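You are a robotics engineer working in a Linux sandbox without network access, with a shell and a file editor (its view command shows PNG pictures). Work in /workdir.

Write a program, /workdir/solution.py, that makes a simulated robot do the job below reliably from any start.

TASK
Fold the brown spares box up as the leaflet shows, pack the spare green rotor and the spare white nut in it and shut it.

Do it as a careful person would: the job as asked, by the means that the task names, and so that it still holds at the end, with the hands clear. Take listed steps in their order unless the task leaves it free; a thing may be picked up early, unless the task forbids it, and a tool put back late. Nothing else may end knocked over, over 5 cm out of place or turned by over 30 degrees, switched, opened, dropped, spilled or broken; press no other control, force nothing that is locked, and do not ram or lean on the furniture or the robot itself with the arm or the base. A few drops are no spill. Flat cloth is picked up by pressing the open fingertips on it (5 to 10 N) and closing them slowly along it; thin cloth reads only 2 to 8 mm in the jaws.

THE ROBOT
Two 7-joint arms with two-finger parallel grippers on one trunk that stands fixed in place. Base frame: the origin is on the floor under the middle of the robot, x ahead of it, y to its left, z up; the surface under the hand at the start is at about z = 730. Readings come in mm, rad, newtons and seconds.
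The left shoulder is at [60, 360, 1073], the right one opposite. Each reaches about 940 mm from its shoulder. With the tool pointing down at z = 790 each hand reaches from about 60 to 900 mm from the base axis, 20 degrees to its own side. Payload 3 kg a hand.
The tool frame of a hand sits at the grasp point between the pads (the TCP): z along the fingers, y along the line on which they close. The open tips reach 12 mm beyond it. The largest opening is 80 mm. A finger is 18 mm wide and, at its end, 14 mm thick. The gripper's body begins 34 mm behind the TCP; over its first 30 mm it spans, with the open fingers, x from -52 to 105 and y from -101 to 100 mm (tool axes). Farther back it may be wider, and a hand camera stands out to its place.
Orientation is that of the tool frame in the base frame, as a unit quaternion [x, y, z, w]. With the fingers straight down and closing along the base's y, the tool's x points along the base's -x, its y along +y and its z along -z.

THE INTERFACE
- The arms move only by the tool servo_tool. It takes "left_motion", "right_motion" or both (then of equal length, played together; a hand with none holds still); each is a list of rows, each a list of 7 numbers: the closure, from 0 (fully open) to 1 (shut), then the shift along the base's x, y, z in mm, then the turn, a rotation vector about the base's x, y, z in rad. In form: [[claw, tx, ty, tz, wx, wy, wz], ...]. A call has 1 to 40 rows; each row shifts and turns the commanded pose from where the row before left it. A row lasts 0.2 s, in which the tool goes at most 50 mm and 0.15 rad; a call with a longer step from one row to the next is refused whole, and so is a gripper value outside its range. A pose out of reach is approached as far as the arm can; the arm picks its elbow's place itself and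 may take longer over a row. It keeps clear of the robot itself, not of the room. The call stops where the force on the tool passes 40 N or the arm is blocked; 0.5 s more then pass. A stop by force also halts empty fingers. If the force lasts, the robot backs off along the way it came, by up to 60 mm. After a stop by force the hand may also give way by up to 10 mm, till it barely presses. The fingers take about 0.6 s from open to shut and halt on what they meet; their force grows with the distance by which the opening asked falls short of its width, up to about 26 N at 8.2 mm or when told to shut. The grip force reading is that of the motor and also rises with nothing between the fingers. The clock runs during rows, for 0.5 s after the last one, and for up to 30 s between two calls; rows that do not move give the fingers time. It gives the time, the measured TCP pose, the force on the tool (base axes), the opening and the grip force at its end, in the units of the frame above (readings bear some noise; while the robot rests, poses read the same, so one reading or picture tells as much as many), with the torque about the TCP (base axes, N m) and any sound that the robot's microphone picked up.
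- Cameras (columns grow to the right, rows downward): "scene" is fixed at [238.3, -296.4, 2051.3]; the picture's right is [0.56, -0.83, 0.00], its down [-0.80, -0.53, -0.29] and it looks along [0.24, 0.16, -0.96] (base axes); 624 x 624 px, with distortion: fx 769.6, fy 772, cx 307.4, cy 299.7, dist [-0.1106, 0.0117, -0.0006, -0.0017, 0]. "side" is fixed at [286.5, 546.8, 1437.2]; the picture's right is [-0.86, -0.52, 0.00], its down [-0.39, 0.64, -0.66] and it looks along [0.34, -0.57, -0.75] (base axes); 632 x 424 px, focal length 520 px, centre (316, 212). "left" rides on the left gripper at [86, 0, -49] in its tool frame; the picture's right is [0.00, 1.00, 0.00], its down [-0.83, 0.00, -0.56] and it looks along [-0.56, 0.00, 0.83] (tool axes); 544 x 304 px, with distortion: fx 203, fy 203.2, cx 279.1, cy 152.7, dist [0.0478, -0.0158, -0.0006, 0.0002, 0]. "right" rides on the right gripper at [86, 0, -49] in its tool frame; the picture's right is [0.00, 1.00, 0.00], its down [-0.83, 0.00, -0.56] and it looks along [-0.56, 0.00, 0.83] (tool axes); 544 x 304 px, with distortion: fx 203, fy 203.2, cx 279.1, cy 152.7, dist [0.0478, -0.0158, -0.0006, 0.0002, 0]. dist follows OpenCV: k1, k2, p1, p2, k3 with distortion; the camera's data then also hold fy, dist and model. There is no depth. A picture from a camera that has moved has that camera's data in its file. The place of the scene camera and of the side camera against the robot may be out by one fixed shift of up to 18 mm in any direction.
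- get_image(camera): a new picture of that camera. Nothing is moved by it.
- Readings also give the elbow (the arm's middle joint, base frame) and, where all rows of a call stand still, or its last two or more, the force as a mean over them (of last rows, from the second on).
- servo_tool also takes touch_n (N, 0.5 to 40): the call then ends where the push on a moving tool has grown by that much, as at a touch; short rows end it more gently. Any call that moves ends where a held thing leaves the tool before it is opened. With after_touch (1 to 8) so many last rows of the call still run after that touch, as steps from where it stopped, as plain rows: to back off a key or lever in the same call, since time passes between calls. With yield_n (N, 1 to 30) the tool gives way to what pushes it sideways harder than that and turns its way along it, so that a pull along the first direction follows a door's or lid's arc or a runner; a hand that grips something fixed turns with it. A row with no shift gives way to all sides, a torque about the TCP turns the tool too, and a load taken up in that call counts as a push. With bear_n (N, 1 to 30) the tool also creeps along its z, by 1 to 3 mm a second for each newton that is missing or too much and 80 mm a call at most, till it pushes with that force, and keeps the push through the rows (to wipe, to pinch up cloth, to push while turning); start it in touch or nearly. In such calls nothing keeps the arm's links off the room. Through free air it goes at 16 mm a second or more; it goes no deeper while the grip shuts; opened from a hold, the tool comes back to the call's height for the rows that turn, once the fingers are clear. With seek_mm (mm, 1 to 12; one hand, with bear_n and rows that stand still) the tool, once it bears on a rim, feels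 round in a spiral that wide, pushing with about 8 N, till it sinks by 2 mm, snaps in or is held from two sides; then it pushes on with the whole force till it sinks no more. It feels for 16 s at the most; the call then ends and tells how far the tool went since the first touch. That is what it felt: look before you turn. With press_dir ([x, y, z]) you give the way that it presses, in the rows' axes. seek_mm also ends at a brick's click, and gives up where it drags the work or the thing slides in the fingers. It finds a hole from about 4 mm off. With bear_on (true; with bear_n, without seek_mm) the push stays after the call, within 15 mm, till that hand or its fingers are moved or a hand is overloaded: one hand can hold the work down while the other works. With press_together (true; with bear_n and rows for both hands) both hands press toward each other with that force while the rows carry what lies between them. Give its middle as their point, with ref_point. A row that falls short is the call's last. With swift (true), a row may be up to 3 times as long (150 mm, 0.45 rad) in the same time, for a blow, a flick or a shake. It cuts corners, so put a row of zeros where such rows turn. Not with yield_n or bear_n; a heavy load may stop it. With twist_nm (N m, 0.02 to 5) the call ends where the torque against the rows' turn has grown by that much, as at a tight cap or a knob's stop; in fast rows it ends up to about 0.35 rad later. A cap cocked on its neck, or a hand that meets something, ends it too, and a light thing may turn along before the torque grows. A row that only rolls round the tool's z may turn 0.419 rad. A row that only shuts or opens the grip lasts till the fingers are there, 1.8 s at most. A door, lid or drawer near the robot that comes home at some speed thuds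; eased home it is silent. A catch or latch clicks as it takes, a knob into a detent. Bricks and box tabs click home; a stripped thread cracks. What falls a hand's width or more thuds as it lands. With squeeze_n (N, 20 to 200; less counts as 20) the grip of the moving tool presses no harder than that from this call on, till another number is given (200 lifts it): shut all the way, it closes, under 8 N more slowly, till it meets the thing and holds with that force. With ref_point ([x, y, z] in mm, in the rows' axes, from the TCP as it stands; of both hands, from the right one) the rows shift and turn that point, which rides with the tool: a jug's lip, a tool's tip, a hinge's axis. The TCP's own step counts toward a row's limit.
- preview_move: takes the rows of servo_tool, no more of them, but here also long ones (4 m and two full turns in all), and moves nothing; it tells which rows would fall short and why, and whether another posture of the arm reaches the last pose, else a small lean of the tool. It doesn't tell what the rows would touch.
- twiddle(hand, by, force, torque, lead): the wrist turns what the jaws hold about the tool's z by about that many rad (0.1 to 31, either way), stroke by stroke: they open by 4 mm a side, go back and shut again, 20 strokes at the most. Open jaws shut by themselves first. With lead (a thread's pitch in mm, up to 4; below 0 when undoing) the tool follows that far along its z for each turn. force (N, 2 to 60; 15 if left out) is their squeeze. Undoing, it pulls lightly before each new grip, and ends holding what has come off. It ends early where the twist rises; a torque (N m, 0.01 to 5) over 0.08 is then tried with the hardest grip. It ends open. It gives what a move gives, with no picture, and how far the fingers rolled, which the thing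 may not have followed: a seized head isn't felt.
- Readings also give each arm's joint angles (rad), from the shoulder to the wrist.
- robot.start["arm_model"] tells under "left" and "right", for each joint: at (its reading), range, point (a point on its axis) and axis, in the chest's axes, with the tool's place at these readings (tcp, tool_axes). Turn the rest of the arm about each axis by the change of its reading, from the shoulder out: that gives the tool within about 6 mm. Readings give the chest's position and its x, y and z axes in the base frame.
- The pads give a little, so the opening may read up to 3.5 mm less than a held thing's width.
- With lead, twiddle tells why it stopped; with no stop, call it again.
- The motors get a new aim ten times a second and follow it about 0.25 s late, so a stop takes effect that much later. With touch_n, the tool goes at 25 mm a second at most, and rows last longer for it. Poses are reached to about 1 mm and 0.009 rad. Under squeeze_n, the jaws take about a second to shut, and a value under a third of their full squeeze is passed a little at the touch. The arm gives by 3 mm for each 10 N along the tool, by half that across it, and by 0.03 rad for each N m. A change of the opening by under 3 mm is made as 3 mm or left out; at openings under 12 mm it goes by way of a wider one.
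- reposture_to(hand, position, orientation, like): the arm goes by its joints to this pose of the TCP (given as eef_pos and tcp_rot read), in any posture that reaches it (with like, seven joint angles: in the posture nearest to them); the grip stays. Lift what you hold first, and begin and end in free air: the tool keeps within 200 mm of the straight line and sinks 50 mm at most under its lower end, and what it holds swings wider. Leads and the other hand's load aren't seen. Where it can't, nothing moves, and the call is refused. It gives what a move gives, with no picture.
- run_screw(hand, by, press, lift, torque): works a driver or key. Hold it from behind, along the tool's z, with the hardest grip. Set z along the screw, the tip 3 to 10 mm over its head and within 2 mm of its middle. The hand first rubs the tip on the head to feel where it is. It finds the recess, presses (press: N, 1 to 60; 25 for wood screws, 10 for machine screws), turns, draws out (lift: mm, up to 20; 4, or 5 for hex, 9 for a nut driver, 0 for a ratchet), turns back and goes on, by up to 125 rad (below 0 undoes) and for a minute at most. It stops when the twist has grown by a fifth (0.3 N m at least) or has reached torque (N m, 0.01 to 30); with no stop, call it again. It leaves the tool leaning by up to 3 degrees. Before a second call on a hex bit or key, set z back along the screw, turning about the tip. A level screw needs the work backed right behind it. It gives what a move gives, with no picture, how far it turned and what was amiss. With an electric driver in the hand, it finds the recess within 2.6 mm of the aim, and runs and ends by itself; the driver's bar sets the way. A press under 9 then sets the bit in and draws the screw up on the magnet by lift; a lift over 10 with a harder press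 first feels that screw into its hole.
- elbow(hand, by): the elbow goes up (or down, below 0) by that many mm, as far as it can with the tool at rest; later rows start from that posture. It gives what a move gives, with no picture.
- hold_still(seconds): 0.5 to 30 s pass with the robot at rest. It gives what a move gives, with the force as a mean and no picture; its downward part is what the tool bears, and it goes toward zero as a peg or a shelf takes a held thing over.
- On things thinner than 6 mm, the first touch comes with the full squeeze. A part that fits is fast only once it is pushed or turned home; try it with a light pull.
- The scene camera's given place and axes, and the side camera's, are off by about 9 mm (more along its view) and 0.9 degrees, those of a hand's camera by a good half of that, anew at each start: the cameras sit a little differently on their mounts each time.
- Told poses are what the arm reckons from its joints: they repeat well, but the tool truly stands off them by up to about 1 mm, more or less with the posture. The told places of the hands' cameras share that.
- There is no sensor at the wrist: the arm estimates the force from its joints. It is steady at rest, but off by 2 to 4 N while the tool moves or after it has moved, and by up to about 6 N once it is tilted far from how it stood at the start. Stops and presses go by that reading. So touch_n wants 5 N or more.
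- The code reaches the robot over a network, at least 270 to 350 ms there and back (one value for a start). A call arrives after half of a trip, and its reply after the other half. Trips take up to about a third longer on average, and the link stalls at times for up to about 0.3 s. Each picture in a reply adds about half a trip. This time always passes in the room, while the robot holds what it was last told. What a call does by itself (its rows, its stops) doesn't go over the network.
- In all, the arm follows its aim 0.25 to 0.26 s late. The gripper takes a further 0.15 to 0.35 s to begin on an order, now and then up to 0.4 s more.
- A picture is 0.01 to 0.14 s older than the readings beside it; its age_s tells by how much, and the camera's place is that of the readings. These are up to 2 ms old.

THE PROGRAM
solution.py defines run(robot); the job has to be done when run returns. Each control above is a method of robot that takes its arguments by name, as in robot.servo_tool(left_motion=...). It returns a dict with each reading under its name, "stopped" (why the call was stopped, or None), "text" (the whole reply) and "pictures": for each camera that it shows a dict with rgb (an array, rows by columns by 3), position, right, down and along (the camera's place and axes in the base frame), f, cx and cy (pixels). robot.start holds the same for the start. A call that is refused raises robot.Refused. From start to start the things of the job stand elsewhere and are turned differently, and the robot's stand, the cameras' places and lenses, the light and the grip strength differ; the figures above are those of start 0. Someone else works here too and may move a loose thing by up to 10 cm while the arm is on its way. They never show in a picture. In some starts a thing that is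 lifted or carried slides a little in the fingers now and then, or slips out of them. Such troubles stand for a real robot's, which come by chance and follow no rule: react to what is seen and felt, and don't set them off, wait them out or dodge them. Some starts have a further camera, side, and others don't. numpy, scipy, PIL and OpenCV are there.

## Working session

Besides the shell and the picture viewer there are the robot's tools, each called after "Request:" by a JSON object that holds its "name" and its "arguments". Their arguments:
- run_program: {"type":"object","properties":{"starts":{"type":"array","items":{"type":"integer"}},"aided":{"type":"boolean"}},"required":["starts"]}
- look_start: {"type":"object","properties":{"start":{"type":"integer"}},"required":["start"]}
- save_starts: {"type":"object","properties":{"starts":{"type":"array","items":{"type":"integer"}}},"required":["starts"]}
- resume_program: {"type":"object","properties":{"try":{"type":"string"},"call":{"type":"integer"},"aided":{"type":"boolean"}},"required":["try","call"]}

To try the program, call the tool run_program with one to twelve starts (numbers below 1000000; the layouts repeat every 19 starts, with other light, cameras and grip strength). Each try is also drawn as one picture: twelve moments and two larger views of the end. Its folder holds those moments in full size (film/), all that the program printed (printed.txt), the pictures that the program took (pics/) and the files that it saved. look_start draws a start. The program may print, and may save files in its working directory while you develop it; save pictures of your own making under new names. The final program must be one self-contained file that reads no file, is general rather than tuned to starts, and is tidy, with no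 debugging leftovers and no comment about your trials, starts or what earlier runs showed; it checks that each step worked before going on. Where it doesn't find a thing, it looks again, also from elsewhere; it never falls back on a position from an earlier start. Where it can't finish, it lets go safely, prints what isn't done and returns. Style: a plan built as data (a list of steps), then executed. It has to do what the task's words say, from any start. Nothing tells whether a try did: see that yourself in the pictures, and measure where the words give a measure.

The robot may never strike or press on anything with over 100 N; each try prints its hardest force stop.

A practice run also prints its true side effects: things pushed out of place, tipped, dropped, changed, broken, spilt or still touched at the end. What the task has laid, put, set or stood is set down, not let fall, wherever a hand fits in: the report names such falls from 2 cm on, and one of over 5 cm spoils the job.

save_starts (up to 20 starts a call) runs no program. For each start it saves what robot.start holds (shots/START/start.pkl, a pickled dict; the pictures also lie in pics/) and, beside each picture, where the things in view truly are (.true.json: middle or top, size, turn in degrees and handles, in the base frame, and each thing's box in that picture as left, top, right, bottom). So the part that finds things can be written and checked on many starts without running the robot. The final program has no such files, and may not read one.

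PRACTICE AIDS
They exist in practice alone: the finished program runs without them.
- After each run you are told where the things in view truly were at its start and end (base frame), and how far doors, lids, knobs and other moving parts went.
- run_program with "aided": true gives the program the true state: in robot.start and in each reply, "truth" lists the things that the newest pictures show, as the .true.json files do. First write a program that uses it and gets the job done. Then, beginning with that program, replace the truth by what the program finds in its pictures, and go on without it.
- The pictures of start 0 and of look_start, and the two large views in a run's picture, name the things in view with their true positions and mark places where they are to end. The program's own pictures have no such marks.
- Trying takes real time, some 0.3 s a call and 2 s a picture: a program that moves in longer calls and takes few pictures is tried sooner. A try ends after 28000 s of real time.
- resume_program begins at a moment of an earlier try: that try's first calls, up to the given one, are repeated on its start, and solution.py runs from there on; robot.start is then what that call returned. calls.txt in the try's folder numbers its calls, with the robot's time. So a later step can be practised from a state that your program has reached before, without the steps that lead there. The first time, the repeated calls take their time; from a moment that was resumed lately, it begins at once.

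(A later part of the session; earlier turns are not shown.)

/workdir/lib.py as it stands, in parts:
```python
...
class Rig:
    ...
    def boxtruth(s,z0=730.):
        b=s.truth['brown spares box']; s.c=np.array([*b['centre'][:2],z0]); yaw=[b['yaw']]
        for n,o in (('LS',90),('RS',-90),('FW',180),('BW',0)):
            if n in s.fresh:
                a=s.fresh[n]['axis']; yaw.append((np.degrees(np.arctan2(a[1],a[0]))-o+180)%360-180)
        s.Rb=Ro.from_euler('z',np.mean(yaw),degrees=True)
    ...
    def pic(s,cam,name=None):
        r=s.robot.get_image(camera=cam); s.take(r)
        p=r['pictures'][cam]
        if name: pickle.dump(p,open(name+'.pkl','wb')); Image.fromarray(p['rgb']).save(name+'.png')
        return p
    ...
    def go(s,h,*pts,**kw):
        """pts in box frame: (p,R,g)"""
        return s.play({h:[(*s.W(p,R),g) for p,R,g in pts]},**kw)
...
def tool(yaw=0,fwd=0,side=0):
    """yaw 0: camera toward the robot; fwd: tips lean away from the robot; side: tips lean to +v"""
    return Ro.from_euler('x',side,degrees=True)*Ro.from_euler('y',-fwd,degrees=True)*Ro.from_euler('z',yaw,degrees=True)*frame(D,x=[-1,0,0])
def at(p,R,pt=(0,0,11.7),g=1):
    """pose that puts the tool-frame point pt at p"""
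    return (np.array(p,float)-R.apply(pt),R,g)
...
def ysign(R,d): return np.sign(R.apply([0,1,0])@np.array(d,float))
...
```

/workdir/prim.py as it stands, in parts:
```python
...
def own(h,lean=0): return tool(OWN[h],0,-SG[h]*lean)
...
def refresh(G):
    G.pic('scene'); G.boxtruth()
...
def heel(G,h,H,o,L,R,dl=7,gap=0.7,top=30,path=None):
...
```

```bash
cd /workdir; ls; ls runs | tail -5; cat lib.py; cat prim.py
```

```text
__pycache__
card.py
kin.py
lib.py
my
pics
prim.py
runs
shots
solution.py
start0
031_start0
032_start0
033_start0
034_start0
035_start0
import numpy as np, pickle, cv2, json
from scipy.spatial.transform import Rotation as Ro, Slerp
from PIL import Image
from kin import hand_gap,hand_pts,Arm
import card
np.set_printoptions(precision=1,suppress=True,linewidth=200)
rad=np.radians
def sind(a): return np.sin(np.radians(a))
def cosd(a): return np.cos(np.radians(a))
def unit(v):
    v=np.array(v,float); return v/np.linalg.norm(v)
def frame(z,y=None,x=None):
    z=unit(z)
    if y is not None:
        y=np.array(y,float); y=unit(y-z*(y@z)); return Ro.from_matrix(np.c_[np.cross(y,z),y,z])
    x=np.array(x,float); x=unit(x-z*(x@z)); return Ro.from_matrix(np.c_[x,np.cross(z,x),z])
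def project(pic,P):
    P=np.atleast_2d(P)-pic['position']
    z=P@pic['along']; x=P@pic['right']/z; y=P@pic['down']/z
    d=pic.get('dist')
    if d is not None:
        k1,k2,p1,p2,k3=d; r2=x*x+y*y; k=1+k1*r2+k2*r2*r2+k3*r2**3
        x,y=x*k+2*p1*x*y+p2*(r2+2*x*x), y*k+p1*(r2+2*y*y)+2*p2*x*y
    return np.c_[pic['cx']+pic['f']*x,pic['cy']+pic.get('fy',pic['f'])*y]
HANDS=('left','right')
SHORT={'left side':'LS','right side':'RS','left front ear':'LF','right front ear':'RF','left back ear':'LB','right back ear':'RB','front wall':'FW','wall top':'WT','inner wall':'IW','back wall':'BW','lid':'LID','left lid wing':'LW','right lid wing':'RW','lid flap':'FL'}
def I(v): return ','.join(str(int(round(x))) for x in v)
class Stop(Exception): pass
def log(*a):
    with open('log.txt','a') as f: print(*a,file=f)
class Rig:
    def __init__(s,robot):
        s.robot=robot; s.r=robot.start; s.truth={}; s.n=0; s.fresh={}; s.strict=True; s.both=False; s.told={}; s.w=110
        s.cmd={h:s.meas(h) for h in HANDS}
        s.g={h:float(np.clip(round(1-s.r[h+'_gripper_width']/80,2),0,1)) for h in HANDS}
        s.take(s.r); s.c=np.zeros(3); s.Rb=Ro.identity()
    def take(s,r):
        s.fresh={}
        for t in r.get('truth') or []:
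            n=t['name'].replace('brown spares box ',''); n=SHORT.get(n,n); s.truth[n]=t; s.fresh[n]=t
    def boxtruth(s,z0=730.):
        b=s.truth['brown spares box']; s.c=np.array([*b['centre'][:2],z0]); yaw=[b['yaw']]
        for n,o in (('LS',90),('RS',-90),('FW',180),('BW',0)):
            if n in s.fresh:
                a=s.fresh[n]['axis']; yaw.append((np.degrees(np.arctan2(a[1],a[0]))-o+180)%360-180)
        s.Rb=Ro.from_euler('z',np.mean(yaw),degrees=True)
    def meas(s,h): return np.array(s.r[h+'_eef_pos'],float), Ro.from_quat(s.r[h+'_tcp_rot'])
    def W(s,p,R=None):
        q=s.c+s.Rb.apply(np.array(p,float))
        return q if R is None else (q,s.Rb*R)
    def B(s,p): return s.Rb.inv().apply(np.array(p,float)-s.c)
    def pic(s,cam,name=None):
        r=s.robot.get_image(camera=cam); s.take(r)
        p=r['pictures'][cam]
        if name: pickle.dump(p,open(name+'.pkl','wb')); Image.fromarray(p['rgb']).save(name+'.png')
        return p
    def news(s,n):
        a=s.fresh[n]['now']
        if abs(a-s.told.get(n,0))>=1: s.told[n]=a; return True
    def angles(s):
        b=s.fresh.get('brown spares box')
        return ' '.join(f"{n}={s.fresh[n]['now']:.0f}" for n in SHORT.values() if n in s.fresh and s.news(n))+(f" box={I(s.B(b['centre']))} y{b['yaw']:.0f}"+(f" t{b['tilt']}" if b['tilt'] else '') if b else '')
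    def ang(s): return {n:s.truth[n]['now'] for n in SHORT.values() if n in s.truth}
    def near(s):
        b=s.truth.get('brown spares box'); o=''
        if not b: return o
        c=np.array([*b['centre'][:2],730.]); Rb=Ro.from_euler('z',b['yaw'],degrees=True).inv()
        for h in HANDS:
            p,R=s.meas(h); d=card.clearance(s.ang(),Rb.apply(p-c),(Rb*R).as_matrix(),s.r[h+'_gripper_width'],2)
            o+=''.join(f" {h[0].upper()}:{k}{v:.0f}" for k,v in d.items() if not k.startswith('tip'))
        return o
    def state(s,hs=HANDS):
        o=''
        for h in hs:
            m=s.meas(h); o+=f" {h[0].upper()} {I(s.B(m[0]))} e {I(s.Rb.inv().apply(m[0]-s.cmd[h][0]))} F {I(s.Rb.inv().apply(s.r[h+'_force']))}"+(f" w{s.r[h+'_gripper_width']:.1f} f{s.r[h+'_finger_force']:.0f}" if 0.3<s.r[h+'_gripper_width']<79 else '')
        return o
    def play(s,paths,step=40,turn=0.12,tag='',quiet=False,**kw):
        """paths: hand -> list of (pos,R,g) in the base frame; equal length"""
        n=len(next(iter(paths.values()))); rows={h:[] for h in paths}; cur={h:s.cmd[h] for h in paths}; ends={h:[] for h in paths}
        for i in range(n):
            k=1
            for h in paths:
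                p,R,g=paths[h][i]; d=p-cur[h][0]; w=(R*cur[h][1].inv()).as_rotvec()
                k=max(k,int(np.ceil(np.linalg.norm(d)/step-1e-6)),int(np.ceil(np.linalg.norm(w)/turn-1e-6)))
            for h in paths:
                p,R,g=paths[h][i]; d=p-cur[h][0]; w=(R*cur[h][1].inv()).as_rotvec()
                if g is not None: s.g[h]=g
                for j in range(k):
                    rows[h].append([float(s.g[h]),*map(float,d/k),*map(float,w/k)]); ends[h].append((cur[h][0]+d*(j+1)/k,Ro.from_rotvec(w*(j+1)/k)*cur[h][1]))
                cur[h]=(p,R)
        N=len(next(iter(rows.values())))
        for a in range(N):
            S=[(*(ends[h][a] if h in paths else s.cmd[h]),80*(1-(rows[h][a][0] if h in paths else s.g[h]))) for h in HANDS]
            if np.linalg.norm(S[0][0]-S[1][0])<300:
                gap=hand_gap(*[(p,R.as_matrix(),w) for p,R,w in S])
                if gap<2: raise Stop(f'hands meet {gap:.0f} at {s.B(S[0][0])} {s.B(S[1][0])}')
        for a in range(0,N,40):
            r=s.robot.servo_tool(**{h+'_motion':rows[h][a:a+40] for h in paths},**kw); s.r=r; s.take(r); s.n+=1
            for h in paths: s.cmd[h]=ends[h][min(N,a+40)-1]
            with open('data.pkl','ab') as f: pickle.dump(({k:v for k,v in r.items() if k not in('pictures','text')},{h:(s.cmd[h][0],s.cmd[h][1].as_quat()) for h in HANDS},tag),f)
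            extra=[l for l in r['text'].split('\n') if not l.startswith(('t:','left_','right_','chest ','left joints allow','stops so far','right joints allow'))]
            if not quiet or extra or r['stopped']: log(f"[{r['t']:.0f}] {tag}",s.state(HANDS if s.both else list(paths)),*[x[:s.w] for x in extra],'|',s.angles(),s.near())
            bad=False
            if 'out of reach' in r['text'] and s.strict: raise Stop(r['text'][-400:])
            if r['stopped'] and 'limit' in r['stopped']:
                for h in HANDS: s.cmd[h]=s.meas(h)
            for h in paths:
                m=s.meas(h)
                if r['stopped'] or 'bear_n' in kw or np.linalg.norm(m[0]-s.cmd[h][0])>20 or (m[1]*s.cmd[h][1].inv()).magnitude()>0.1: s.cmd[h]=m; bad=True
            if bad and 'bear_n' not in kw: break
        return r
    def go(s,h,*pts,**kw):
        """pts in box frame: (p,R,g)"""
        return s.play({h:[(*s.W(p,R),g) for p,R,g in pts]},**kw)
    def go2(s,L,Rr,**kw):
        return s.play({'left':[(*s.W(p,R),g) for p,R,g in L],'right':[(*s.W(p,R),g) for p,R,g in Rr]},**kw)
    def here(s,h): return s.B(s.cmd[h][0]), s.Rb.inv()*s.cmd[h][1]
    def rel(s,h,d,g=None,**kw):
        p,R=s.here(h); return s.go(h,(p+np.array(d,float),R,g),**kw)

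D=[0,0,-1]
Q=dict(quiet=True)
def tool(yaw=0,fwd=0,side=0):
    """yaw 0: camera toward the robot; fwd: tips lean away from the robot; side: tips lean to +v"""
    return Ro.from_euler('x',side,degrees=True)*Ro.from_euler('y',-fwd,degrees=True)*Ro.from_euler('z',yaw,degrees=True)*frame(D,x=[-1,0,0])
def at(p,R,pt=(0,0,11.7),g=1):
    """pose that puts the tool-frame point pt at p"""
    return (np.array(p,float)-R.apply(pt),R,g)
def hold(G,h,u,v,R,g=0,depth=11,z=3,pt=(0,0,11.7),via=70):
    sh=G.B([60,360 if h=='left' else -360,730]); d=np.array([u,v,0])-sh; d[2]=0; d=unit(d)
    G.go(h,at([u,v,z+via],R,pt,g),at([u,v,z+8],R,pt,g),**Q)
    return G.go(h,at([u,v,z],R,pt,g),at(np.array([u,v,z-depth])-0.3*depth*d,R,pt,g),step=5,tag='hold')
def settle(G,h,pose,**kw):
    """go, then cancel the measured height error"""
    G.go(h,pose,**{**kw,'quiet':True}); p,R,g=pose
    e=G.B(G.meas(h)[0])-p
    return np.array([0,0,-e[2]])
def ysign(R,d): return np.sign(R.apply([0,1,0])@np.array(d,float))
def xsign(R,d): return np.sign(R.apply([1,0,0])@np.array(d,float))
from lib import *
OWN={'left':-90,'right':90}
SG={'left':1,'right':-1}
def own(h,lean=0): return tool(OWN[h],0,-SG[h]*lean)
def park(G,h):
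    p,R=G.here(h)
    G.go(h,([p[0],p[1],max(p[2],110)],R,None),**Q)
    G.play({h:[(np.array([420,SG[h]*430,950.]),own(h),None)]},**Q)
def refresh(G):
    G.pic('scene'); G.boxtruth()
def drag(G,x,y,yaw=0,gain=1.0,step=10,depth=7):
    spots={'left':np.array([0,230,3.]),'right':np.array([0,-40,3.])}; Rn=Ro.from_euler('z',yaw,degrees=True)
    def P(h,dz,k=0):
        a=G.W(spots[h]); b=np.array([x,y,730.])+Rn.apply(spots[h])
        return at(a+(b-a)*k+[0,0,dz],own(h))
    G.play({h:[P(h,80),P(h,8)] for h in HANDS},**Q)
    G.play({h:[P(h,-depth)] for h in HANDS},step=5,tag='press')
    G.play({h:[P(h,-depth,gain)] for h in HANDS},step=step,tag='drag')
    G.play({h:[P(h,60,gain)] for h in HANDS},**Q); G.boxtruth(); log('  box at',G.c,G.Rb.as_rotvec(degrees=True)[2])
def heel(G,h,H,o,L,R,dl=7,gap=0.7,top=30,path=None):
    H=np.array(H,float); o=np.array([*o,0.]); pt=(0,14*ysign(R,-o),11.7)
    def P(s,z): return at(np.r_[H,z]+o*s,R,pt,1)
    G.go(h,P(L-22,70),P(L-22,8),**Q)
    G.go(h,P(L-22,0.5),step=3,**Q)
    zc=G.B(G.meas(h)[0])[2]-11.7
    G.go(h,P(L-22,9),P(L+5,9),P(L+5,zc-3+gap+1.5),step=10,**Q)
    z=zc-3+gap+1.5
    for j in range(3):
        e=G.B(G.meas(h)[0])[2]-11.7-(zc-3+gap)
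        if abs(e)<0.25: break
        z-=e; G.go(h,P(L+5,z),step=4,**Q)
    r=G.go(h,P(L-1,z),P(L-dl,z+0.5),step=3,tag=f'press zc{zc:.1f} e{e:.1f}')
    edge=(G.B(G.meas(h)[0])-P(0,0)[0])@o; log(f'  edge {edge:.1f}')
    way=path or [(L*cosd(a)-L-5.5,L*sind(a)+0.5) for a in np.linspace(0,top,6)]
    G.go(h,*[P(edge+a,z+b) for a,b in way],step=10,tag='arc')
    G.go(h,P(L+6,way[-1][1]),P(L+6,8),P(L+6,z+1.3),step=12,tag='off')
    return edge,z
def sweep(G,h,H,o,L,R,name,stops,eng=7,face='y'):
    H=np.array(H,float); o=np.array([*o,0.]); r=L-eng
    pt=(0,14*ysign(R,-o),11.7) if face=='y' else (9*xsign(R,-o),0,11.7)
    def P(s,z): return at(np.r_[H,z]+o*s,R,pt,1)
    def A(a):
        if a<=85: return P(L*cosd(a)+1.5*sind(a)-3,max(4,1.5+L*sind(a)-eng))
        return P(r*cosd(a)-1.0*sind(a),1.5+r*sind(a)-1.5*cosd(a)-2*max(0,-cosd(a)))
    a0=G.truth[name]['now']; p,_=G.here(h)
    G.go(h,(p*[1,1,0]+[0,0,max(p[2],L*sind(a0)+20)],R,1),P(L*cosd(a0)+10,L*sind(a0)+10),P(L*cosd(a0)+10,max(4,1.5+L*sind(a0)-eng)),**Q)
    for a1 in stops:
        G.go(h,*[A(a) for a in np.linspace(a0,a1,int(abs(a1-a0)/8)+2)[1:]],step=10,tag=f'{a1}'); a0=a1
    G.go(h,*[A(a) for a in np.arange(a0,88,-12)],P(22,L-3),P(22,80),step=12,tag='free')



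def ear(G,h,su,sv,name,r=36,zt=9,w=58):
    o=np.array([su,0,0.]); e=np.array([0,sv,0.]); g=1-w/80
    def A(a,back=0,z=zt):
        d=cosd(a)*e-sind(a)*o; n=-sind(a)*e-cosd(a)*o
        return at(o*96.5+e*86+(r-w/2)*d-n*(1.5+9+back)+[0,0,z],frame(D,x=-n),g=g)
    def S(u,d,w,z=zt): return at(o*u+e*(86+9-d)+[0,0,z],own(h),g=1-w/80)
    p,R=G.here(h)
    G.go(h,(p*[1,1,0]+[0,0,max(p[2],90)],R,g),A(0,22,90),A(0,22),A(0,12),**Q)
    G.go(h,*[A(a) for a in np.linspace(0,90,15)],step=12,tag=f'{name}90')
    G.go(h,S(90,30,w),step=8,tag='slide')
    G.go(h,S(90,30,30),tag='half')
    G.go(h,S(96,30,30),S(96,30,0),S(96,30,0),S(96,30,0),S(96,30,0),squeeze_n=20,tag='pinch')
    G.go(h,S(96,30,30),S(90,30,w),S(90,30,w),S(90,30,w),S(90,-8,w),S(90,-8,w,80),step=15,tag='free')
```

```bash
cd /workdir; cat solution.py; cat card.py; cat my/chain.py; cat my/L my/C
```

```text
import sys; sys.path.insert(0,'/workdir')
from prim import *
def run(robot):
    G=Rig(robot); refresh(G)
    R=tool(180); h='right'; U=52
    G.go(h,at([0,-200,100],own(h)),at([U,-200,100],R),**Q)
    G.go('left',at([-17,116,100],tool()),**Q)
    hold(G,'left',-17,116,tool(),depth=12); G.boxtruth()
    edge,z=heel(G,h,(U,-89),(0,-1),105,R,path=[(-5.5,0),(-5.5,6),(-5.5,13),(-6.5,26),(-12,42),(-19,54)])
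    ys=ysign(R,[0,1,0])
    def P(v,z,w=0): return at([U,v,z],R,(0,ys*(w/2+14),11.7),1-w/80)
    def N(v,z,w): return at([U,v,z],R,(0,ys*w/2,11.7),1-w/80)
    G.go(h,P(-189,2),P(-187,10),P(-185,20),step=6,tag='a0')
    G.go(h,P(-178,40),P(-164,58),step=10,tag='a')
    G.go(h,P(-143,74),P(-122,82),P(-101,85),step=10,tag='b')
    G.go(h,P(-85,82),P(-72,76),step=10,tag='c')
    G.go(h,P(-62,66),step=6,tag='d')
    G.go(h,P(-56,54),P(-55,48),step=6,tag='e')
    G.go(h,P(-42,47),step=6,tag='slide')
    G.go(h,*[P(-42+w/4,47,w) for w in range(0,49,6)],tag='open')
    G.go(h,N(-46,40,48),step=4,tag='f')
    G.go(h,N(-48,32,42),step=4,tag='g')
    G.go(h,N(-52,27,38),N(-56,23,34),step=3,tag='h')
    G.go(h,N(-62,19,28),N(-68,16,22),step=3,tag='i')
    G.go(h,N(-74,14,16),step=3,tag='j')
    G.go(h,*[at([U,-85.5,13],R)]*5,squeeze_n=200,tag='pinch')
    G.go(h,*[at([U,-85.5,13],R,g=0.3)]*5,at([U,-85.5,90],R,g=0.3),tag='free')
import numpy as np
from kin import rodr
ZH=1.5
def mir(P): return [(-u,v) for u,v in P]
_side=[(96.5,-86),(145,-86),(145,86),(96.5,86)]
_fe=[(99.5,-86),(99.5,-146.5),(132,-146.5),(143,-127),(143,-86)]
_be=[(99.5,86),(143,86),(143,141.5),(99.5,141.5)]
_wing=[(92,143),(108,151),(124,168),(133,188),(133,283),(92,298)]
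# name: parent, hinge point, outward direction, outline
PANELS={'base':(None,(0,0),(1,0),[(-96.5,-89),(96.5,-89),(96.5,89),(-96.5,89)]),
 'RS':('base',(96.5,0),(1,0),_side),'LS':('base',(-96.5,0),(-1,0),mir(_side)),
 'RF':('RS',(120,-86),(0,-1),_fe),'LF':('LS',(-120,-86),(0,-1),mir(_fe)),
 'RB':('RS',(120,86),(0,1),_be),'LB':('LS',(-120,86),(0,1),mir(_be)),
 'FW':('base',(0,-89),(0,-1),[(-97.5,-89),(-97.5,-137),(97.5,-137),(97.5,-89)]),
 'WT':('FW',(0,-137),(0,-1),[(-96,-137),(-96,-144),(96,-144),(96,-137)]),
 'IW':('WT',(0,-144),(0,-1),[(-94,-144),(-94,-191),(94,-191),(94,-144)]),
 'BW':('base',(0,89),(0,1),[(-97,89),(97,89),(97,137),(-97,137)]),
 'LID':('BW',(0,137),(0,1),[(-92,137),(92,137),(92,305.6),(-92,305.6)]),
 'RW':('LID',(92,220),(1,0),_wing),'LW':('LID',(-92,220),(-1,0),mir(_wing)),
 'FL':('LID',(0,305.6),(0,1),[(-88,305.6),(88,305.6),(76,346),(-76,346)])}
def frames(ang):
    T={}
    for n,(par,H,o,_) in PANELS.items():
        if par is None: T[n]=(np.eye(3),np.zeros(3)); continue
        R0,t0=T[par]; H=np.array([*H,ZH]); R=rodr(np.array([o[1],-o[0],0.]),np.radians(ang.get(n,0)))
        T[n]=(R0@R,t0+R0@(H-R@H))
    return T
def _fill(P,d=5):
    import cv2
    P=np.array(P,float); out=[]
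    for a,b in zip(P,np.roll(P,-1,0)): out+=list(np.linspace(a,b,int(np.linalg.norm(b-a)/2.5)+2))
    lo,hi=P.min(0),P.max(0)
    out+=[(u,v) for u in np.arange(lo[0],hi[0],d) for v in np.arange(lo[1],hi[1],d) if cv2.pointPolygonTest(P.astype('f4'),(u,v),False)>0]
    return np.c_[np.array(out),np.full(len(out),ZH)]
PTS={n:_fill(p[3]) for n,p in PANELS.items()}
def cloud(ang):
    T=frames(ang); return {n:PTS[n]@T[n][0].T+T[n][1] for n in PANELS}
def clearance(ang,p,R,w,lim=3):
    from kin import hand_boxes,sdf
    B=hand_boxes(w); names=['tip','tip','fing','fing','body','body','cube','cam','wrist']; out={}
    for n,P in cloud(ang).items():
        Q=(P-p)@R; Q=Q[np.abs(Q).max(1)<170]
        if not len(Q): continue
        for b,k in zip(B,names):
            if k=='tip' and n=='base': continue
            d=sdf(Q,[b]).min()-1.5
            if d<lim: out[k+'-'+n]=min(d,out.get(k+'-'+n,9))
    return out
import numpy as np
from scipy.optimize import fsolve
M=lambda t: t if t<12 else 0.425*t+6.9
def pts(a,b,c,d):
    P=[np.array([-89,1.5])]; t=0
    for ang,L in ((a,48),(b,7),(c,d)):
        t+=ang; P.append(P[-1]+L*np.array([-np.cos(np.radians(t)),np.sin(np.radians(t))]))
    return P
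for a,beta in ((10,-40),(20,-20),(30,-5),(40,3),(50,8),(60,12),(70,16),(80,20),(90,25),(90,35),(90,45),(90,55),(90,65),(90,75),(90,85)):
    d=47 if a<50 else 40
    f=np.array([np.cos(np.radians(beta)),-np.sin(np.radians(beta))])
    def eq(x):
        P=pts(a,x[0],x[1],d); m=[(P[3]-p)[1]*f[0]-(P[3]-p)[0]*f[1] for p in P[:3]]
        return [m[0]*x[2]-M(a),m[1]*x[2]-M(x[0]),m[2]*x[2]-M(x[1])]
    x=fsolve(eq,[a/2,a/2,0.4]); P=pts(a,x[0],x[1],d); F=x[2]*7.3
    print(a,beta,np.round(x[:2]),'tot',round(a+x[0]+x[1]),'C',np.round(P[3]),'F',np.round(F*f,1),'tip',round(F*(f[0]*P[3][1]+f[1]*(89-P[3][0]))/1000,2))
#!/bin/bash
d=$(ls -d /workdir/runs/* | tail -${N:-1} | head -1); echo $d; cut -c1-${C:-220} $d/log.txt | tail -${1:-200}
#!/bin/bash
# call number of the last call that ended at or before time $1 in try $2
d=$(ls -d /workdir/runs/${2:-*}* | tail -1); awk -v t=$1 '$2<=t+0.6{l=$0} END{print l}' $d/calls.txt
```

View /workdir/start0/pics/000_scene.png

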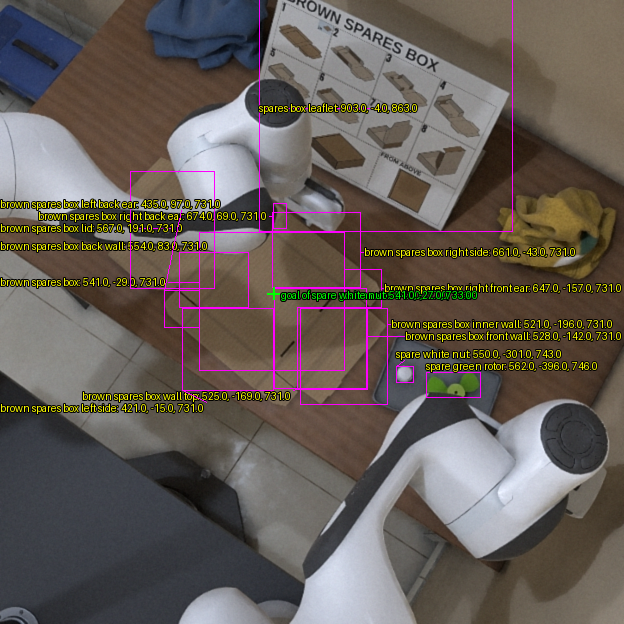

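```bash
cd /workdir; my/L; N=3 my/L; ls runs/035_start0 runs/035_start0/film; ls my; cat runs/035_start0/printed.txt | tail -30
```

```text
/workdir/runs/035_start0
[206] hold  L -16,116,15 e 4,-1,12 F 0,1,28 | LS=74 RS=72 RF=90 LB=96 RB=96 box=0,0,1 y-2 
[215] press zc3.3 e0.3  R 52,-205,12 e 0,-4,0 F -2,-9,-1 |  box=0,0,1 y-1 
  edge 101.8
[218] arc  R 52,-188,66 e 0,-2,1 F 1,-5,-1 | FW=20 WT=12 IW=11 box=0,0,1 y-1 
[220] off  R 51,-214,13 e -1,0,0 F 0,0,-3 | FW=3 WT=-1 IW=-1 box=0,0,1 y-1 
[223] a0  R 51,-201,32 e -1,-2,0 F -1,-7,-2 | FW=9 WT=3 IW=2 box=0,0,1 y-1 
[225] a  R 52,-180,71 e 0,-2,1 F -2,-5,-1 | LF=93 FW=21 WT=19 IW=14 box=0,1,1 y-1 
[227] b  R 51,-115,98 e -1,0,1 F -2,-3,-2 | FW=46 WT=54 box=0,1,1 y-1 
[229] c  R 51,-86,89 e -1,0,1 F -1,-2,0 | FW=58 WT=72 IW=13 box=0,1,1 y-1 
[230] d  R 51,-75,80 e -1,1,3 F -1,-1,2 | LF=96 RF=97 FW=64 WT=80 box=0,1,1 y-1 
[232] e  R 51,-67,65 e -1,2,5 F -3,3,9 | LS=86 RS=86 LF=116 RF=118 FW=69 WT=93 box=0,1,1 y-1 
[234] slide  R 51,-57,62 e -1,-1,3 F -3,-3,3 | LS=91 RS=91 LF=128 RF=130 FW=80 WT=95 IW=8 box=0,1,1 y-1 
[236] open  R 51,-67,62 e -1,1,3 F -1,0,5 w48.3 f1 | LS=87 RS=86 LF=90 RF=94 FW=53 WT=101 box=0,1,1 y-1 
[238] f  R 51,-70,59 e -1,0,7 F -5,-2,14 w48.6 f1 | LS=90 RS=89 FW=49 WT=107 IW=6 box=0,1,1 y-1 
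[239] g  R 52,-71,60 e 0,-2,17 F -2,-2,5 w42.2 f1 stopped in row 3 (right hand): the force on the tool passed its limit at 43 N (the readings are from after the | LS=83 RS=82 LF=94 RF=96 FW=47 WT=105 IW=4 box=1,4,1 y-1 
[242] h  R 53,-70,60 e 1,3,25 F -1,-1,3 w38.4 f1 stopped in row 7 (right hand): the force on the tool passed its limit at 45 N (the readings are from after the | LS=80 RS=79 LF=98 RF=99 FW=44 WT=106 box=1,8,1 y-1 
[244] i  R 54,-74,58 e 2,5,30 F -1,-5,4 w29.1 f2 stopped in row 8 (right hand): the force on the tool passed its limit at 48 N (the readings are from after the | RF=100 FW=40 WT=110 box=1,10,1 y0 
[247] j  R 55,-81,41 e 3,1,15 F -4,-4,7 w19.8 f10 stopped in row 12 (right hand): the force on the tool passed its limit at 44 N (the readings are from after th | LS=75 RS=92 LF=96 RF=67 FW=1 WT=123 IW=3 box=2,27,2 y-1  
[249] pinch  R 55,-82,37 e 3,3,13 F -2,-1,32 w21.1 f26 | FW=0 WT=124 box=2,27,2 y-1  L:cam-LB-10 R:fing-RF-0
[253] free  R 52,-86,99 e 0,-1,-2 F 0,0,-3 w56.0 f0 | RS=73 RF=75 FW=14 WT=71 IW=1 box=2,27,1 y-1  L:cam-LB-10
/workdir/runs/033_start0
[201] hold  L 0,115,14 e 3,-2,12 F -1,0,29 | LS=74 RS=72 RF=90 LB=96 RB=96 box=0,0,1 y-2 
[204] touch  R 1,-183,15 e 1,0,3 F -1,0,3 | LF=93 box=0,0,1 y-2 
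  zc 3.2 j 1 e -0.1
[208] press  R 0,-202,13 e 0,-4,0 F -2,-12,-2 |  box=0,0,1 y-2 
  edge 99.3
[212] arc  R 0,-154,94 e 0,-1,2 F -1,-5,0 | FW=40 WT=21 IW=14 box=0,0,1 y-2 
[213] off  R 0,-211,92 e 0,0,0 F 0,1,-3 | FW=13 WT=4 IW=-1 box=0,0,1 y-2 
[219] a  R 0,-172,73 e 0,-1,1 F -1,-6,0 | FW=30 WT=15 IW=8 box=0,0,1 y-2 
[222] b  R 0,-111,100 e 0,-1,1 F -1,-2,-3 | FW=73 WT=14 IW=7 box=0,0,1 y-2 
[224] c  R 0,-60,88 e 0,-1,2 F -1,-2,1 | LS=70 RS=70 LF=145 RF=147 FW=104 WT=22 IW=12 box=0,0,1 y-2 
[226] d  R 0,-48,71 e 0,2,7 F -4,-1,11 | RS=69 RF=146 FW=105 WT=50 IW=13 box=0,0,1 y-2 
runs/035_start0:
calls.txt
data.pkl
film
film.png
log.txt
pics
printed.txt
solution.py

runs/035_start0/film:
00_190s.png
01_192s.png
02_192s.png
03_203s.png
04_214s.png
05_214s.png
06_227s.png
07_227s.png
08_239s.png
09_253s.png
10_253s.png
11_253s.png
C
L
a.png
b.png
cal.py
chain.py
lay.py
leaf0.png
leaf1.png
leaf2.png
leaf3.png
leaf4.png
leaf5.png
leaf6.png
leaf7.png
leaf8.png
leafs.png
ortho.py
ortho2.py
ortho3.py
scenes0.png
scenes1.png
scenes2.png
stiff.py
tab.py
```

```bash
cd /workdir; sed -n '/def hand_boxes/,/^def hand_gap/p' kin.py; cat my/stiff.py | head -30
```

```text
def hand_boxes(w=0.):
    """(lo,hi) boxes in the tool frame"""
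    g=w/2
    B=[((-9,g,-8),(9,g+14,11.7)),((-9,-g-14,-8),(9,-g,11.7)),
       ((-10.5,g,-34),(10.5,g+26,-8)),((-10.5,-g-26,-34),(10.5,-g,-8)),
       ((-22,-101,-50),(22,100,-34)),((-32,-103,-112),(32,101,-50)),
       ((-52,-22,-93),(-29,22,-49)),((30,-22,-70),(105,22,-38)),
       ((-40,-40,-160),(40,40,-100))]
    return [(np.array(a,float),np.array(b,float)) for a,b in B]
def box_pts(lo,hi,d=12):
    ax=[np.linspace(lo[i],hi[i],max(2,int((hi[i]-lo[i])/d)+2)) for i in range(3)]
    P=np.stack(np.meshgrid(*ax,indexing='ij'),-1).reshape(-1,3)
    return P[((np.abs(P-lo)<1e-6)|(np.abs(P-hi)<1e-6)).sum(1)>=1]
_c={}
def hand_pts(w):
    k=round(w)
    if k not in _c: _c[k]=np.vstack([box_pts(*b) for b in hand_boxes(w)])
    return _c[k]
def sdf(P,boxes):
    out=np.full(len(P),1e9)
    for lo,hi in boxes:
        q=np.maximum(lo-P,P-hi); out=np.minimum(out,np.linalg.norm(np.maximum(q,0),axis=1)+np.minimum(q.max(1),0))
    return out
def hand_gap(a,b):
import sys,glob; sys.path.insert(0,'/workdir')
from kin import *
from scipy.optimize import nnls
np.set_printoptions(precision=2,suppress=True,linewidth=200)
rows=[]
for fn in sorted(glob.glob('runs/*/data.pkl')):
    n=int(fn.split('start')[1].split('/')[0])%19
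    s=pickle.load(open(f'shots/{n}/start.pkl','rb')); A={h:Arm(s,h) for h in ('left','right')}
    f=open(fn,'rb'); ok=True
    while 1:
        try: r,c,t=pickle.load(f)
        except EOFError: break
        if r['stopped']: break
        for h in A:
            F=np.array(r[h+'_force']); T=np.array(r[h+'_ft_torque'])
            if np.linalg.norm(F)<7: continue
            e=np.array(r[h+'_eef_pos'])-c[h][0]; w=(Ro.from_quat(r[h+'_tcp_rot'])*Ro.from_quat(c[h][1]).inv()).as_rotvec()
            if np.linalg.norm(e)<0.12*np.linalg.norm(F): continue
            p,R,P,Ax=A[h].fk(np.array(r[h+'_joint angles'])); J=A[h].jac(p,P,Ax); J[:3]/=1000
            rows.append((J,np.r_[F,T],np.r_[e,w*300],fn[5:8]+h[0]))
M=[];y=[]
for J,W,e,_ in rows:
    tau=J.T@W; M.append(J*tau*np.r_[1000,1000,1000,300,300,300][:,None]); y.append(e)
c,_=nnls(np.vstack(M),np.concatenate(y)); print(len(rows),'K',1/np.maximum(c,1e-9))
seen=set()
for m,(J,W,e,n) in zip(M,rows):
    k=(n,tuple(np.round(W[:3]/6)))
    if k in seen: continue
    seen.add(k)
    if len(seen)%2: print(n,W[:3],e,m@c)
```

```bash
cd /workdir; cat > solution.py <<'E'
import sys; sys.path.insert(0,'/workdir')
from prim import *
def run(robot):
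    G=Rig(robot); refresh(G)
    R=tool(180); h='right'; U=0
    G.go(h,at([0,-200,100],own(h)),at([U,-200,100],R),**Q)
    RL=own('left')
    G.go('left',at([0,95,100],RL),at([0,95,24],RL),**Q)
    for z in (14,8,3): G.go('left',at([0,95,z],RL),step=4,tag=f'z{z}')
    G.go('left',at([0,95,-9],RL),step=4,tag='hold'); G.boxtruth()
    G.pic('side','hold')
    edge,z=heel(G,h,(U,-89),(0,-1),102,R,path=[(-5.5,0),(-5.5,6),(-5.5,13),(-6.5,26),(-12,42),(-19,54)])
    ys=ysign(R,[0,1,0]); W=46
    def P(v,z,w=W): return at([U,v,z],R,(0,ys*(w/2+14),11.7),1-w/80)
    def N(v,z,w): return at([U,v,z],R,(0,ys*w/2,11.7),1-w/80)
    G.go(h,P(-200,3),P(-200,3),P(-200,3),P(-200,3),P(-187,2),P(-186,10),P(-184,20),step=6,tag='a0')
    G.go(h,P(-177,40),P(-163,60),step=10,tag='a')
    G.go(h,P(-143,76),P(-122,86),P(-102,88),step=10,tag='b')
    G.go(h,P(-80,82),step=10,tag='c')
    G.go(h,P(-65,76),step=6,tag='d')
    G.go(h,P(-52,64),step=6,tag='e')
    G.go(h,N(-47,55,W),step=6,tag='f')
    G.go(h,N(-47,48,W),step=4,tag='g')
    G.go(h,N(-48,38,44),step=4,tag='h')
    G.go(h,N(-54,28,38),step=3,tag='i')
    G.go(h,N(-62,20,30),step=3,tag='j')
E
```

```text
(no output)
```

Request:
{"name": "resume_program", "arguments": {"try": "032_start0", "call": 79, "aided": true}}

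```text
start 0: the program ran to its end; ended at 240 s after 26 calls; force stops 2, the hardest at 47 N; side effects: spares box inner is still touched; spares box right back ear is still touched; picture: runs/036_start0/film.png
truly, at the start (base frame, mm): brown spares box middle [541.0, -29.0, 731.0], turned -7.0 degrees; spare green rotor middle [562.0, -396.0, 746.0], turned -139.0 degrees; brown spares box inside top [541.0, -27.0, 733.0], turned -7.0 degrees; spare white nut middle [550.0, -301.0, 743.0], turned -169.0 degrees; brown spares box right side middle [661.0, -43.0, 731.0], turned to 0.0 degrees (shut 90.0, open 0.0); brown spares box right back ear middle [674.0, 69.0, 731.0], turned to 0.0 degrees (shut 90.0, open 0.0); brown spares box back wall middle [554.0, 83.0, 731.0], turned to -0.0 degrees (shut 90.0, open 0.0); brown spares box right front ear middle [647.0, -157.0, 731.0], turned to -0.0 degrees (shut 90.0, open 0.0); brown spares box front wall middle [528.0, -142.0, 731.0], turned to -0.0 degrees (shut 90.0, open 0.0); brown spares box wall top middle [525.0, -169.0, 731.0], turned to -0.0 degrees (shut 90.0, open 0.0); brown spares box left side middle [421.0, -15.0, 731.0], turned to 0.0 degrees (shut 90.0, open 0.0); brown spares box right lid wing middle [677.0, 181.0, 731.0], turned to 0.0 degrees (shut 90.0, open 0.0); spares box leaflet middle [903.0, -4.0, 863.0], turned -87.0 degrees; brown spares box lid middle [567.0, 191.0, 731.0], turned to 0.0 degrees (shut 90.0, open 0.0); brown spares box inner wall middle [521.0, -196.0, 731.0], turned to 0.0 degrees (shut 90.0, open 0.0); brown spares box left back ear middle [435.0, 97.0, 731.0], turned to 0.0 degrees (shut 90.0, open 0.0)
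truly, at the end (base frame, mm): brown spares box middle [479.0, 25.0, 731.0], turned -1.0 degrees; spare green rotor middle [562.0, -396.0, 746.0], turned -139.0 degrees; brown spares box inside top [479.0, 27.0, 733.0], turned -1.0 degrees; spare white nut middle [550.0, -301.0, 743.0], turned -169.0 degrees; brown spares box wall top middle [478.0, -57.0, 780.0], turned to 69.8 degrees (shut 90.0, open 0.0); brown spares box inner wall middle [479.0, -31.0, 784.0], turned to 9.7 degrees (shut 90.0, open 0.0); brown spares box back wall middle [480.0, 138.0, 731.0], turned to 0.0 degrees (shut 90.0, open 0.0); brown spares box front wall middle [478.0, -62.0, 756.0], turned to 93.9 degrees (shut 90.0, open 0.0); brown spares box right back ear middle [554.0, 101.0, 759.0], turned to 108.7 degrees (shut 90.0, open 0.0); brown spares box left back ear middle [406.0, 109.0, 760.0], turned to 95.5 degrees (shut 90.0, open 0.0); brown spares box left front ear middle [400.0, -41.0, 759.0], turned to 130.6 degrees (shut 90.0, open 0.0); brown spares box right front ear middle [555.0, -44.0, 759.0], turned to 126.2 degrees (shut 90.0, open 0.0); brown spares box right side middle [579.0, 24.0, 755.0], turned to 81.9 degrees (shut 90.0, open 0.0); brown spares box left side middle [379.0, 26.0, 755.0], turned to 80.6 degrees (shut 90.0, open 0.0); brown spares box lid middle [481.0, 246.0, 731.0], turned to -0.0 degrees (shut 90.0, open 0.0); brown spares box right lid wing middle [592.0, 248.0, 732.0], turned to 0.1 degrees (shut 90.0, open 0.0)
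truly, parts that move: brown spares box right side turns from 90 (shut) to 0 (open) degrees: 0 at the start, 0 to 81.9 on the way, 81.9 at the end; brown spares box right back ear turns from 90 (shut) to 0 (open) degrees: 0 at the start, 0 to 120 on the way, 108.7 at the end; brown spares box back wall turns from 90 (shut) to 0 (open) degrees: -0 at the start, -0 to 0.3 on the way, 0 at the end; brown spares box right front ear turns from 90 (shut) to 0 (open) degrees: -0 at the start, -0 to 144.3 on the way, 126.2 at the end; brown spares box front wall turns from 90 (shut) to 0 (open) degrees: -0 at the start, -0 to 99 on the way, 93.9 at the end; brown spares box wall top turns from 90 (shut) to 0 (open) degrees: -0 at the start, -0.8 to 69.8 on the way, 69.8 at the end; brown spares box left side turns from 90 (shut) to 0 (open) degrees: 0 at the start, 0 to 80.7 on the way, 80.6 at the end; brown spares box right lid wing turns from 90 (shut) to 0 (open) degrees: 0 at the start, 0 to 0.1 on the way, 0.1 at the end
```

```bash
cd /workdir; my/L
```

```text
/workdir/runs/036_start0
[202] z14  L 1,95,26 e 1,0,1 F -1,-1,2 | LS=74 RS=72 LF=93 RF=90 LB=96 RB=96 box=0,0,2 y-2  L:body-RB-4 L:body-LB-3
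[203] z8  L 1,94,21 e 1,-1,1 F -2,-1,3 |  box=0,0,1 y-2  L:body-RB-9 L:body-LB-8
[205] z3  L 2,94,21 e 2,-1,6 F -3,-1,12 | LS=75 RS=71 box=0,0,1 y-2  L:body-RB-9 L:body-LB-8
[206] hold  L 6,92,20 e 6,-3,17 F 0,0,36 | LS=79 RS=68 LB=99 RB=98 box=0,0,1 y-2  L:body-RB-9 L:body-LB-6
[214] press zc3.2 e-0.2  R -1,-202,12 e -1,-4,0 F -3,-10,-3 |  box=0,0,1 y-2  L:body-RB-9 L:body-LB-6
  edge 99.3
[217] arc  R -1,-186,66 e -1,-2,0 F -2,-8,-3 | LB=101 RB=99 FW=22 WT=11 IW=10 box=0,1,1 y-2  L:body-RB-9 L:body-LB-6
[220] off  R -1,-211,14 e -1,0,0 F -1,0,-1 | LS=80 FW=4 WT=-1 IW=-0 box=0,1,1 y-2  L:body-RB-9 L:body-LB-6
[223] a0  R -1,-223,32 e -1,-2,0 F 2,-3,-3 w45.4 f0 | FW=11 WT=2 IW=2 box=-1,1,1 y-2  L:body-RB-9 L:body-LB-6
[225] a  R -1,-201,73 e -1,-1,1 F -2,-4,-2 w45.4 f0 | LB=102 RB=100 FW=29 WT=11 IW=10 box=-1,1,1 y-2  L:body-RB-9 L:body-LB-5
[228] b  R -1,-139,101 e -1,0,1 F 0,0,0 w45.8 f0 | FW=75 WT=8 IW=7 box=-1,1,1 y-2  L:body-RB-9 L:body-LB-5
[230] c  R -2,-118,95 e -2,-1,2 F -3,-3,0 w45.8 f0 | LF=95 RF=93 FW=91 WT=7 IW=6 box=-1,1,1 y-2  L:body-RB-8 L:body-LB-5 R:fing-IW-0
[231] d  R -1,-102,90 e -1,0,2 F 1,-1,4 w45.8 f0 | RS=69 LF=146 RF=110 FW=97 WT=15 IW=12 box=-1,1,1 y-2  L:body-RB-8 L:body-LB-5
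[232] e  R -1,-90,78 e -1,-1,3 F 0,-3,2 w45.4 f0 | LF=149 RF=119 WT=42 IW=13 box=-1,1,1 y-2  L:body-RB-8 L:body-LB-6
[234] f  R 1,-73,69 e 1,-3,3 F 2,-7,1 w44.8 f0 | LS=79 RS=76 LF=154 RF=140 LB=105 RB=114 FW=99 WT=60 box=1,5,1 y-1  L:body-RB-5 L:body-LB-7
[235] g  R 0,-71,67 e 0,-1,7 F -3,-8,12 w44.6 f0 | RS=78 RF=143 RB=118 WT=63 box=1,5,1 y-1  L:body-RS2 L:body-RB-5 L:body-LB-7
[237] h  R 0,-71,65 e 0,-1,16 F -9,-12,35 w44.1 f0 | RS=79 RF=144 RB=120 WT=65 box=1,5,1 y-1  L:body-RS0 L:body-RB-4 L:body-LB-6
[238] i  R 1,-70,67 e 1,3,28 F -3,-4,4 w42.6 f0 stopped in row 2 (right hand): the force on the tool passed its limit at 45 N (the readings are from after the | LS=78 LF=140 RF=139 LB=99 RB=118 FW=98 IW=9 box=2,5,1 y-1  
[240] j  R 3,-68,67 e 3,9,35 F -3,0,6 w30.0 f0 stopped in row 8 (right hand): the force on the tool passed its limit at 47 N (the readings are from after the | LS=81 RS=82 LF=130 RF=126 LB=96 RB=108 FW=94 WT=70 box=3,5,1
```

```bash
cd /workdir; grep -E "(LS|RS)=1[2-7][0-9]" runs/*/log.txt | cut -c6-9,26-200 | tail -32
```

```text
026_68] 120  R [ 85.  -13.   49.8] e[ 0.8 -0.6  1.6] F[ 4.2 -0.7 -1.8] T[10  7  3] w0.0 f21 | RS=120 box=[0 0 1] y-8 t0
026_70] 150  R [ 74.5 -13.2  41.3] e[ 4.4 -0.8  7.2] F[ 7.5 -1.5  8.7] T[ 4 -6 31] w0.0 f20 | RS=139 RF=-3 RB=-3 box=[-1  0  1] y-8 t0
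026_71] 172  R [ 71.6 -13.3  38.1] e[ 5.9 -0.8 18.2] F[ 3.1 -5.  29.9] T[-18  18  13] w0.0 f20 | RS=144 RF=-14 RB=-14 box=[-1  0  1] y-8 t0
027_40] 135  R [ 27.5 -55.   45.5] e[0.7 0.  2.7] F[ 0.8 -1.9  0.7] T[ 28 -47  -1] w80.0 f0 | RS=126 box=[-5  0  1] y-9 t0
027_42] 143  R [ 25.8 -55.2  43.9] e[ 2.6 -0.2  5.2] F[ 4.1 -2.1  5.7] T[ 14 -53  -8] w80.0 f0 | RS=128 box=[-5  0  1] y-9 t0
029_61] 135  R 81,-40,45 e 0,0,3 F 0,-1,3 | RS=131 box=-2,-1,1 y-5 
029_62] 143  R 78,-40,42 e 1,0,5 F 0,-2,5 | RS=136 RF=-2 RB=-2 box=-2,-1,1 y-5 
030_50] 152  R 75,-40,40 e 2,0,8 F 7,-1,10 | RS=140 RF=-10 RB=-10 box=-2,-1,1 y-1 
030_84] 152  L -74,45,39 e 0,0,7 F -8,0,10 | LS=143 LF=-15 LB=-15 box=2,0,1 y-2 
```

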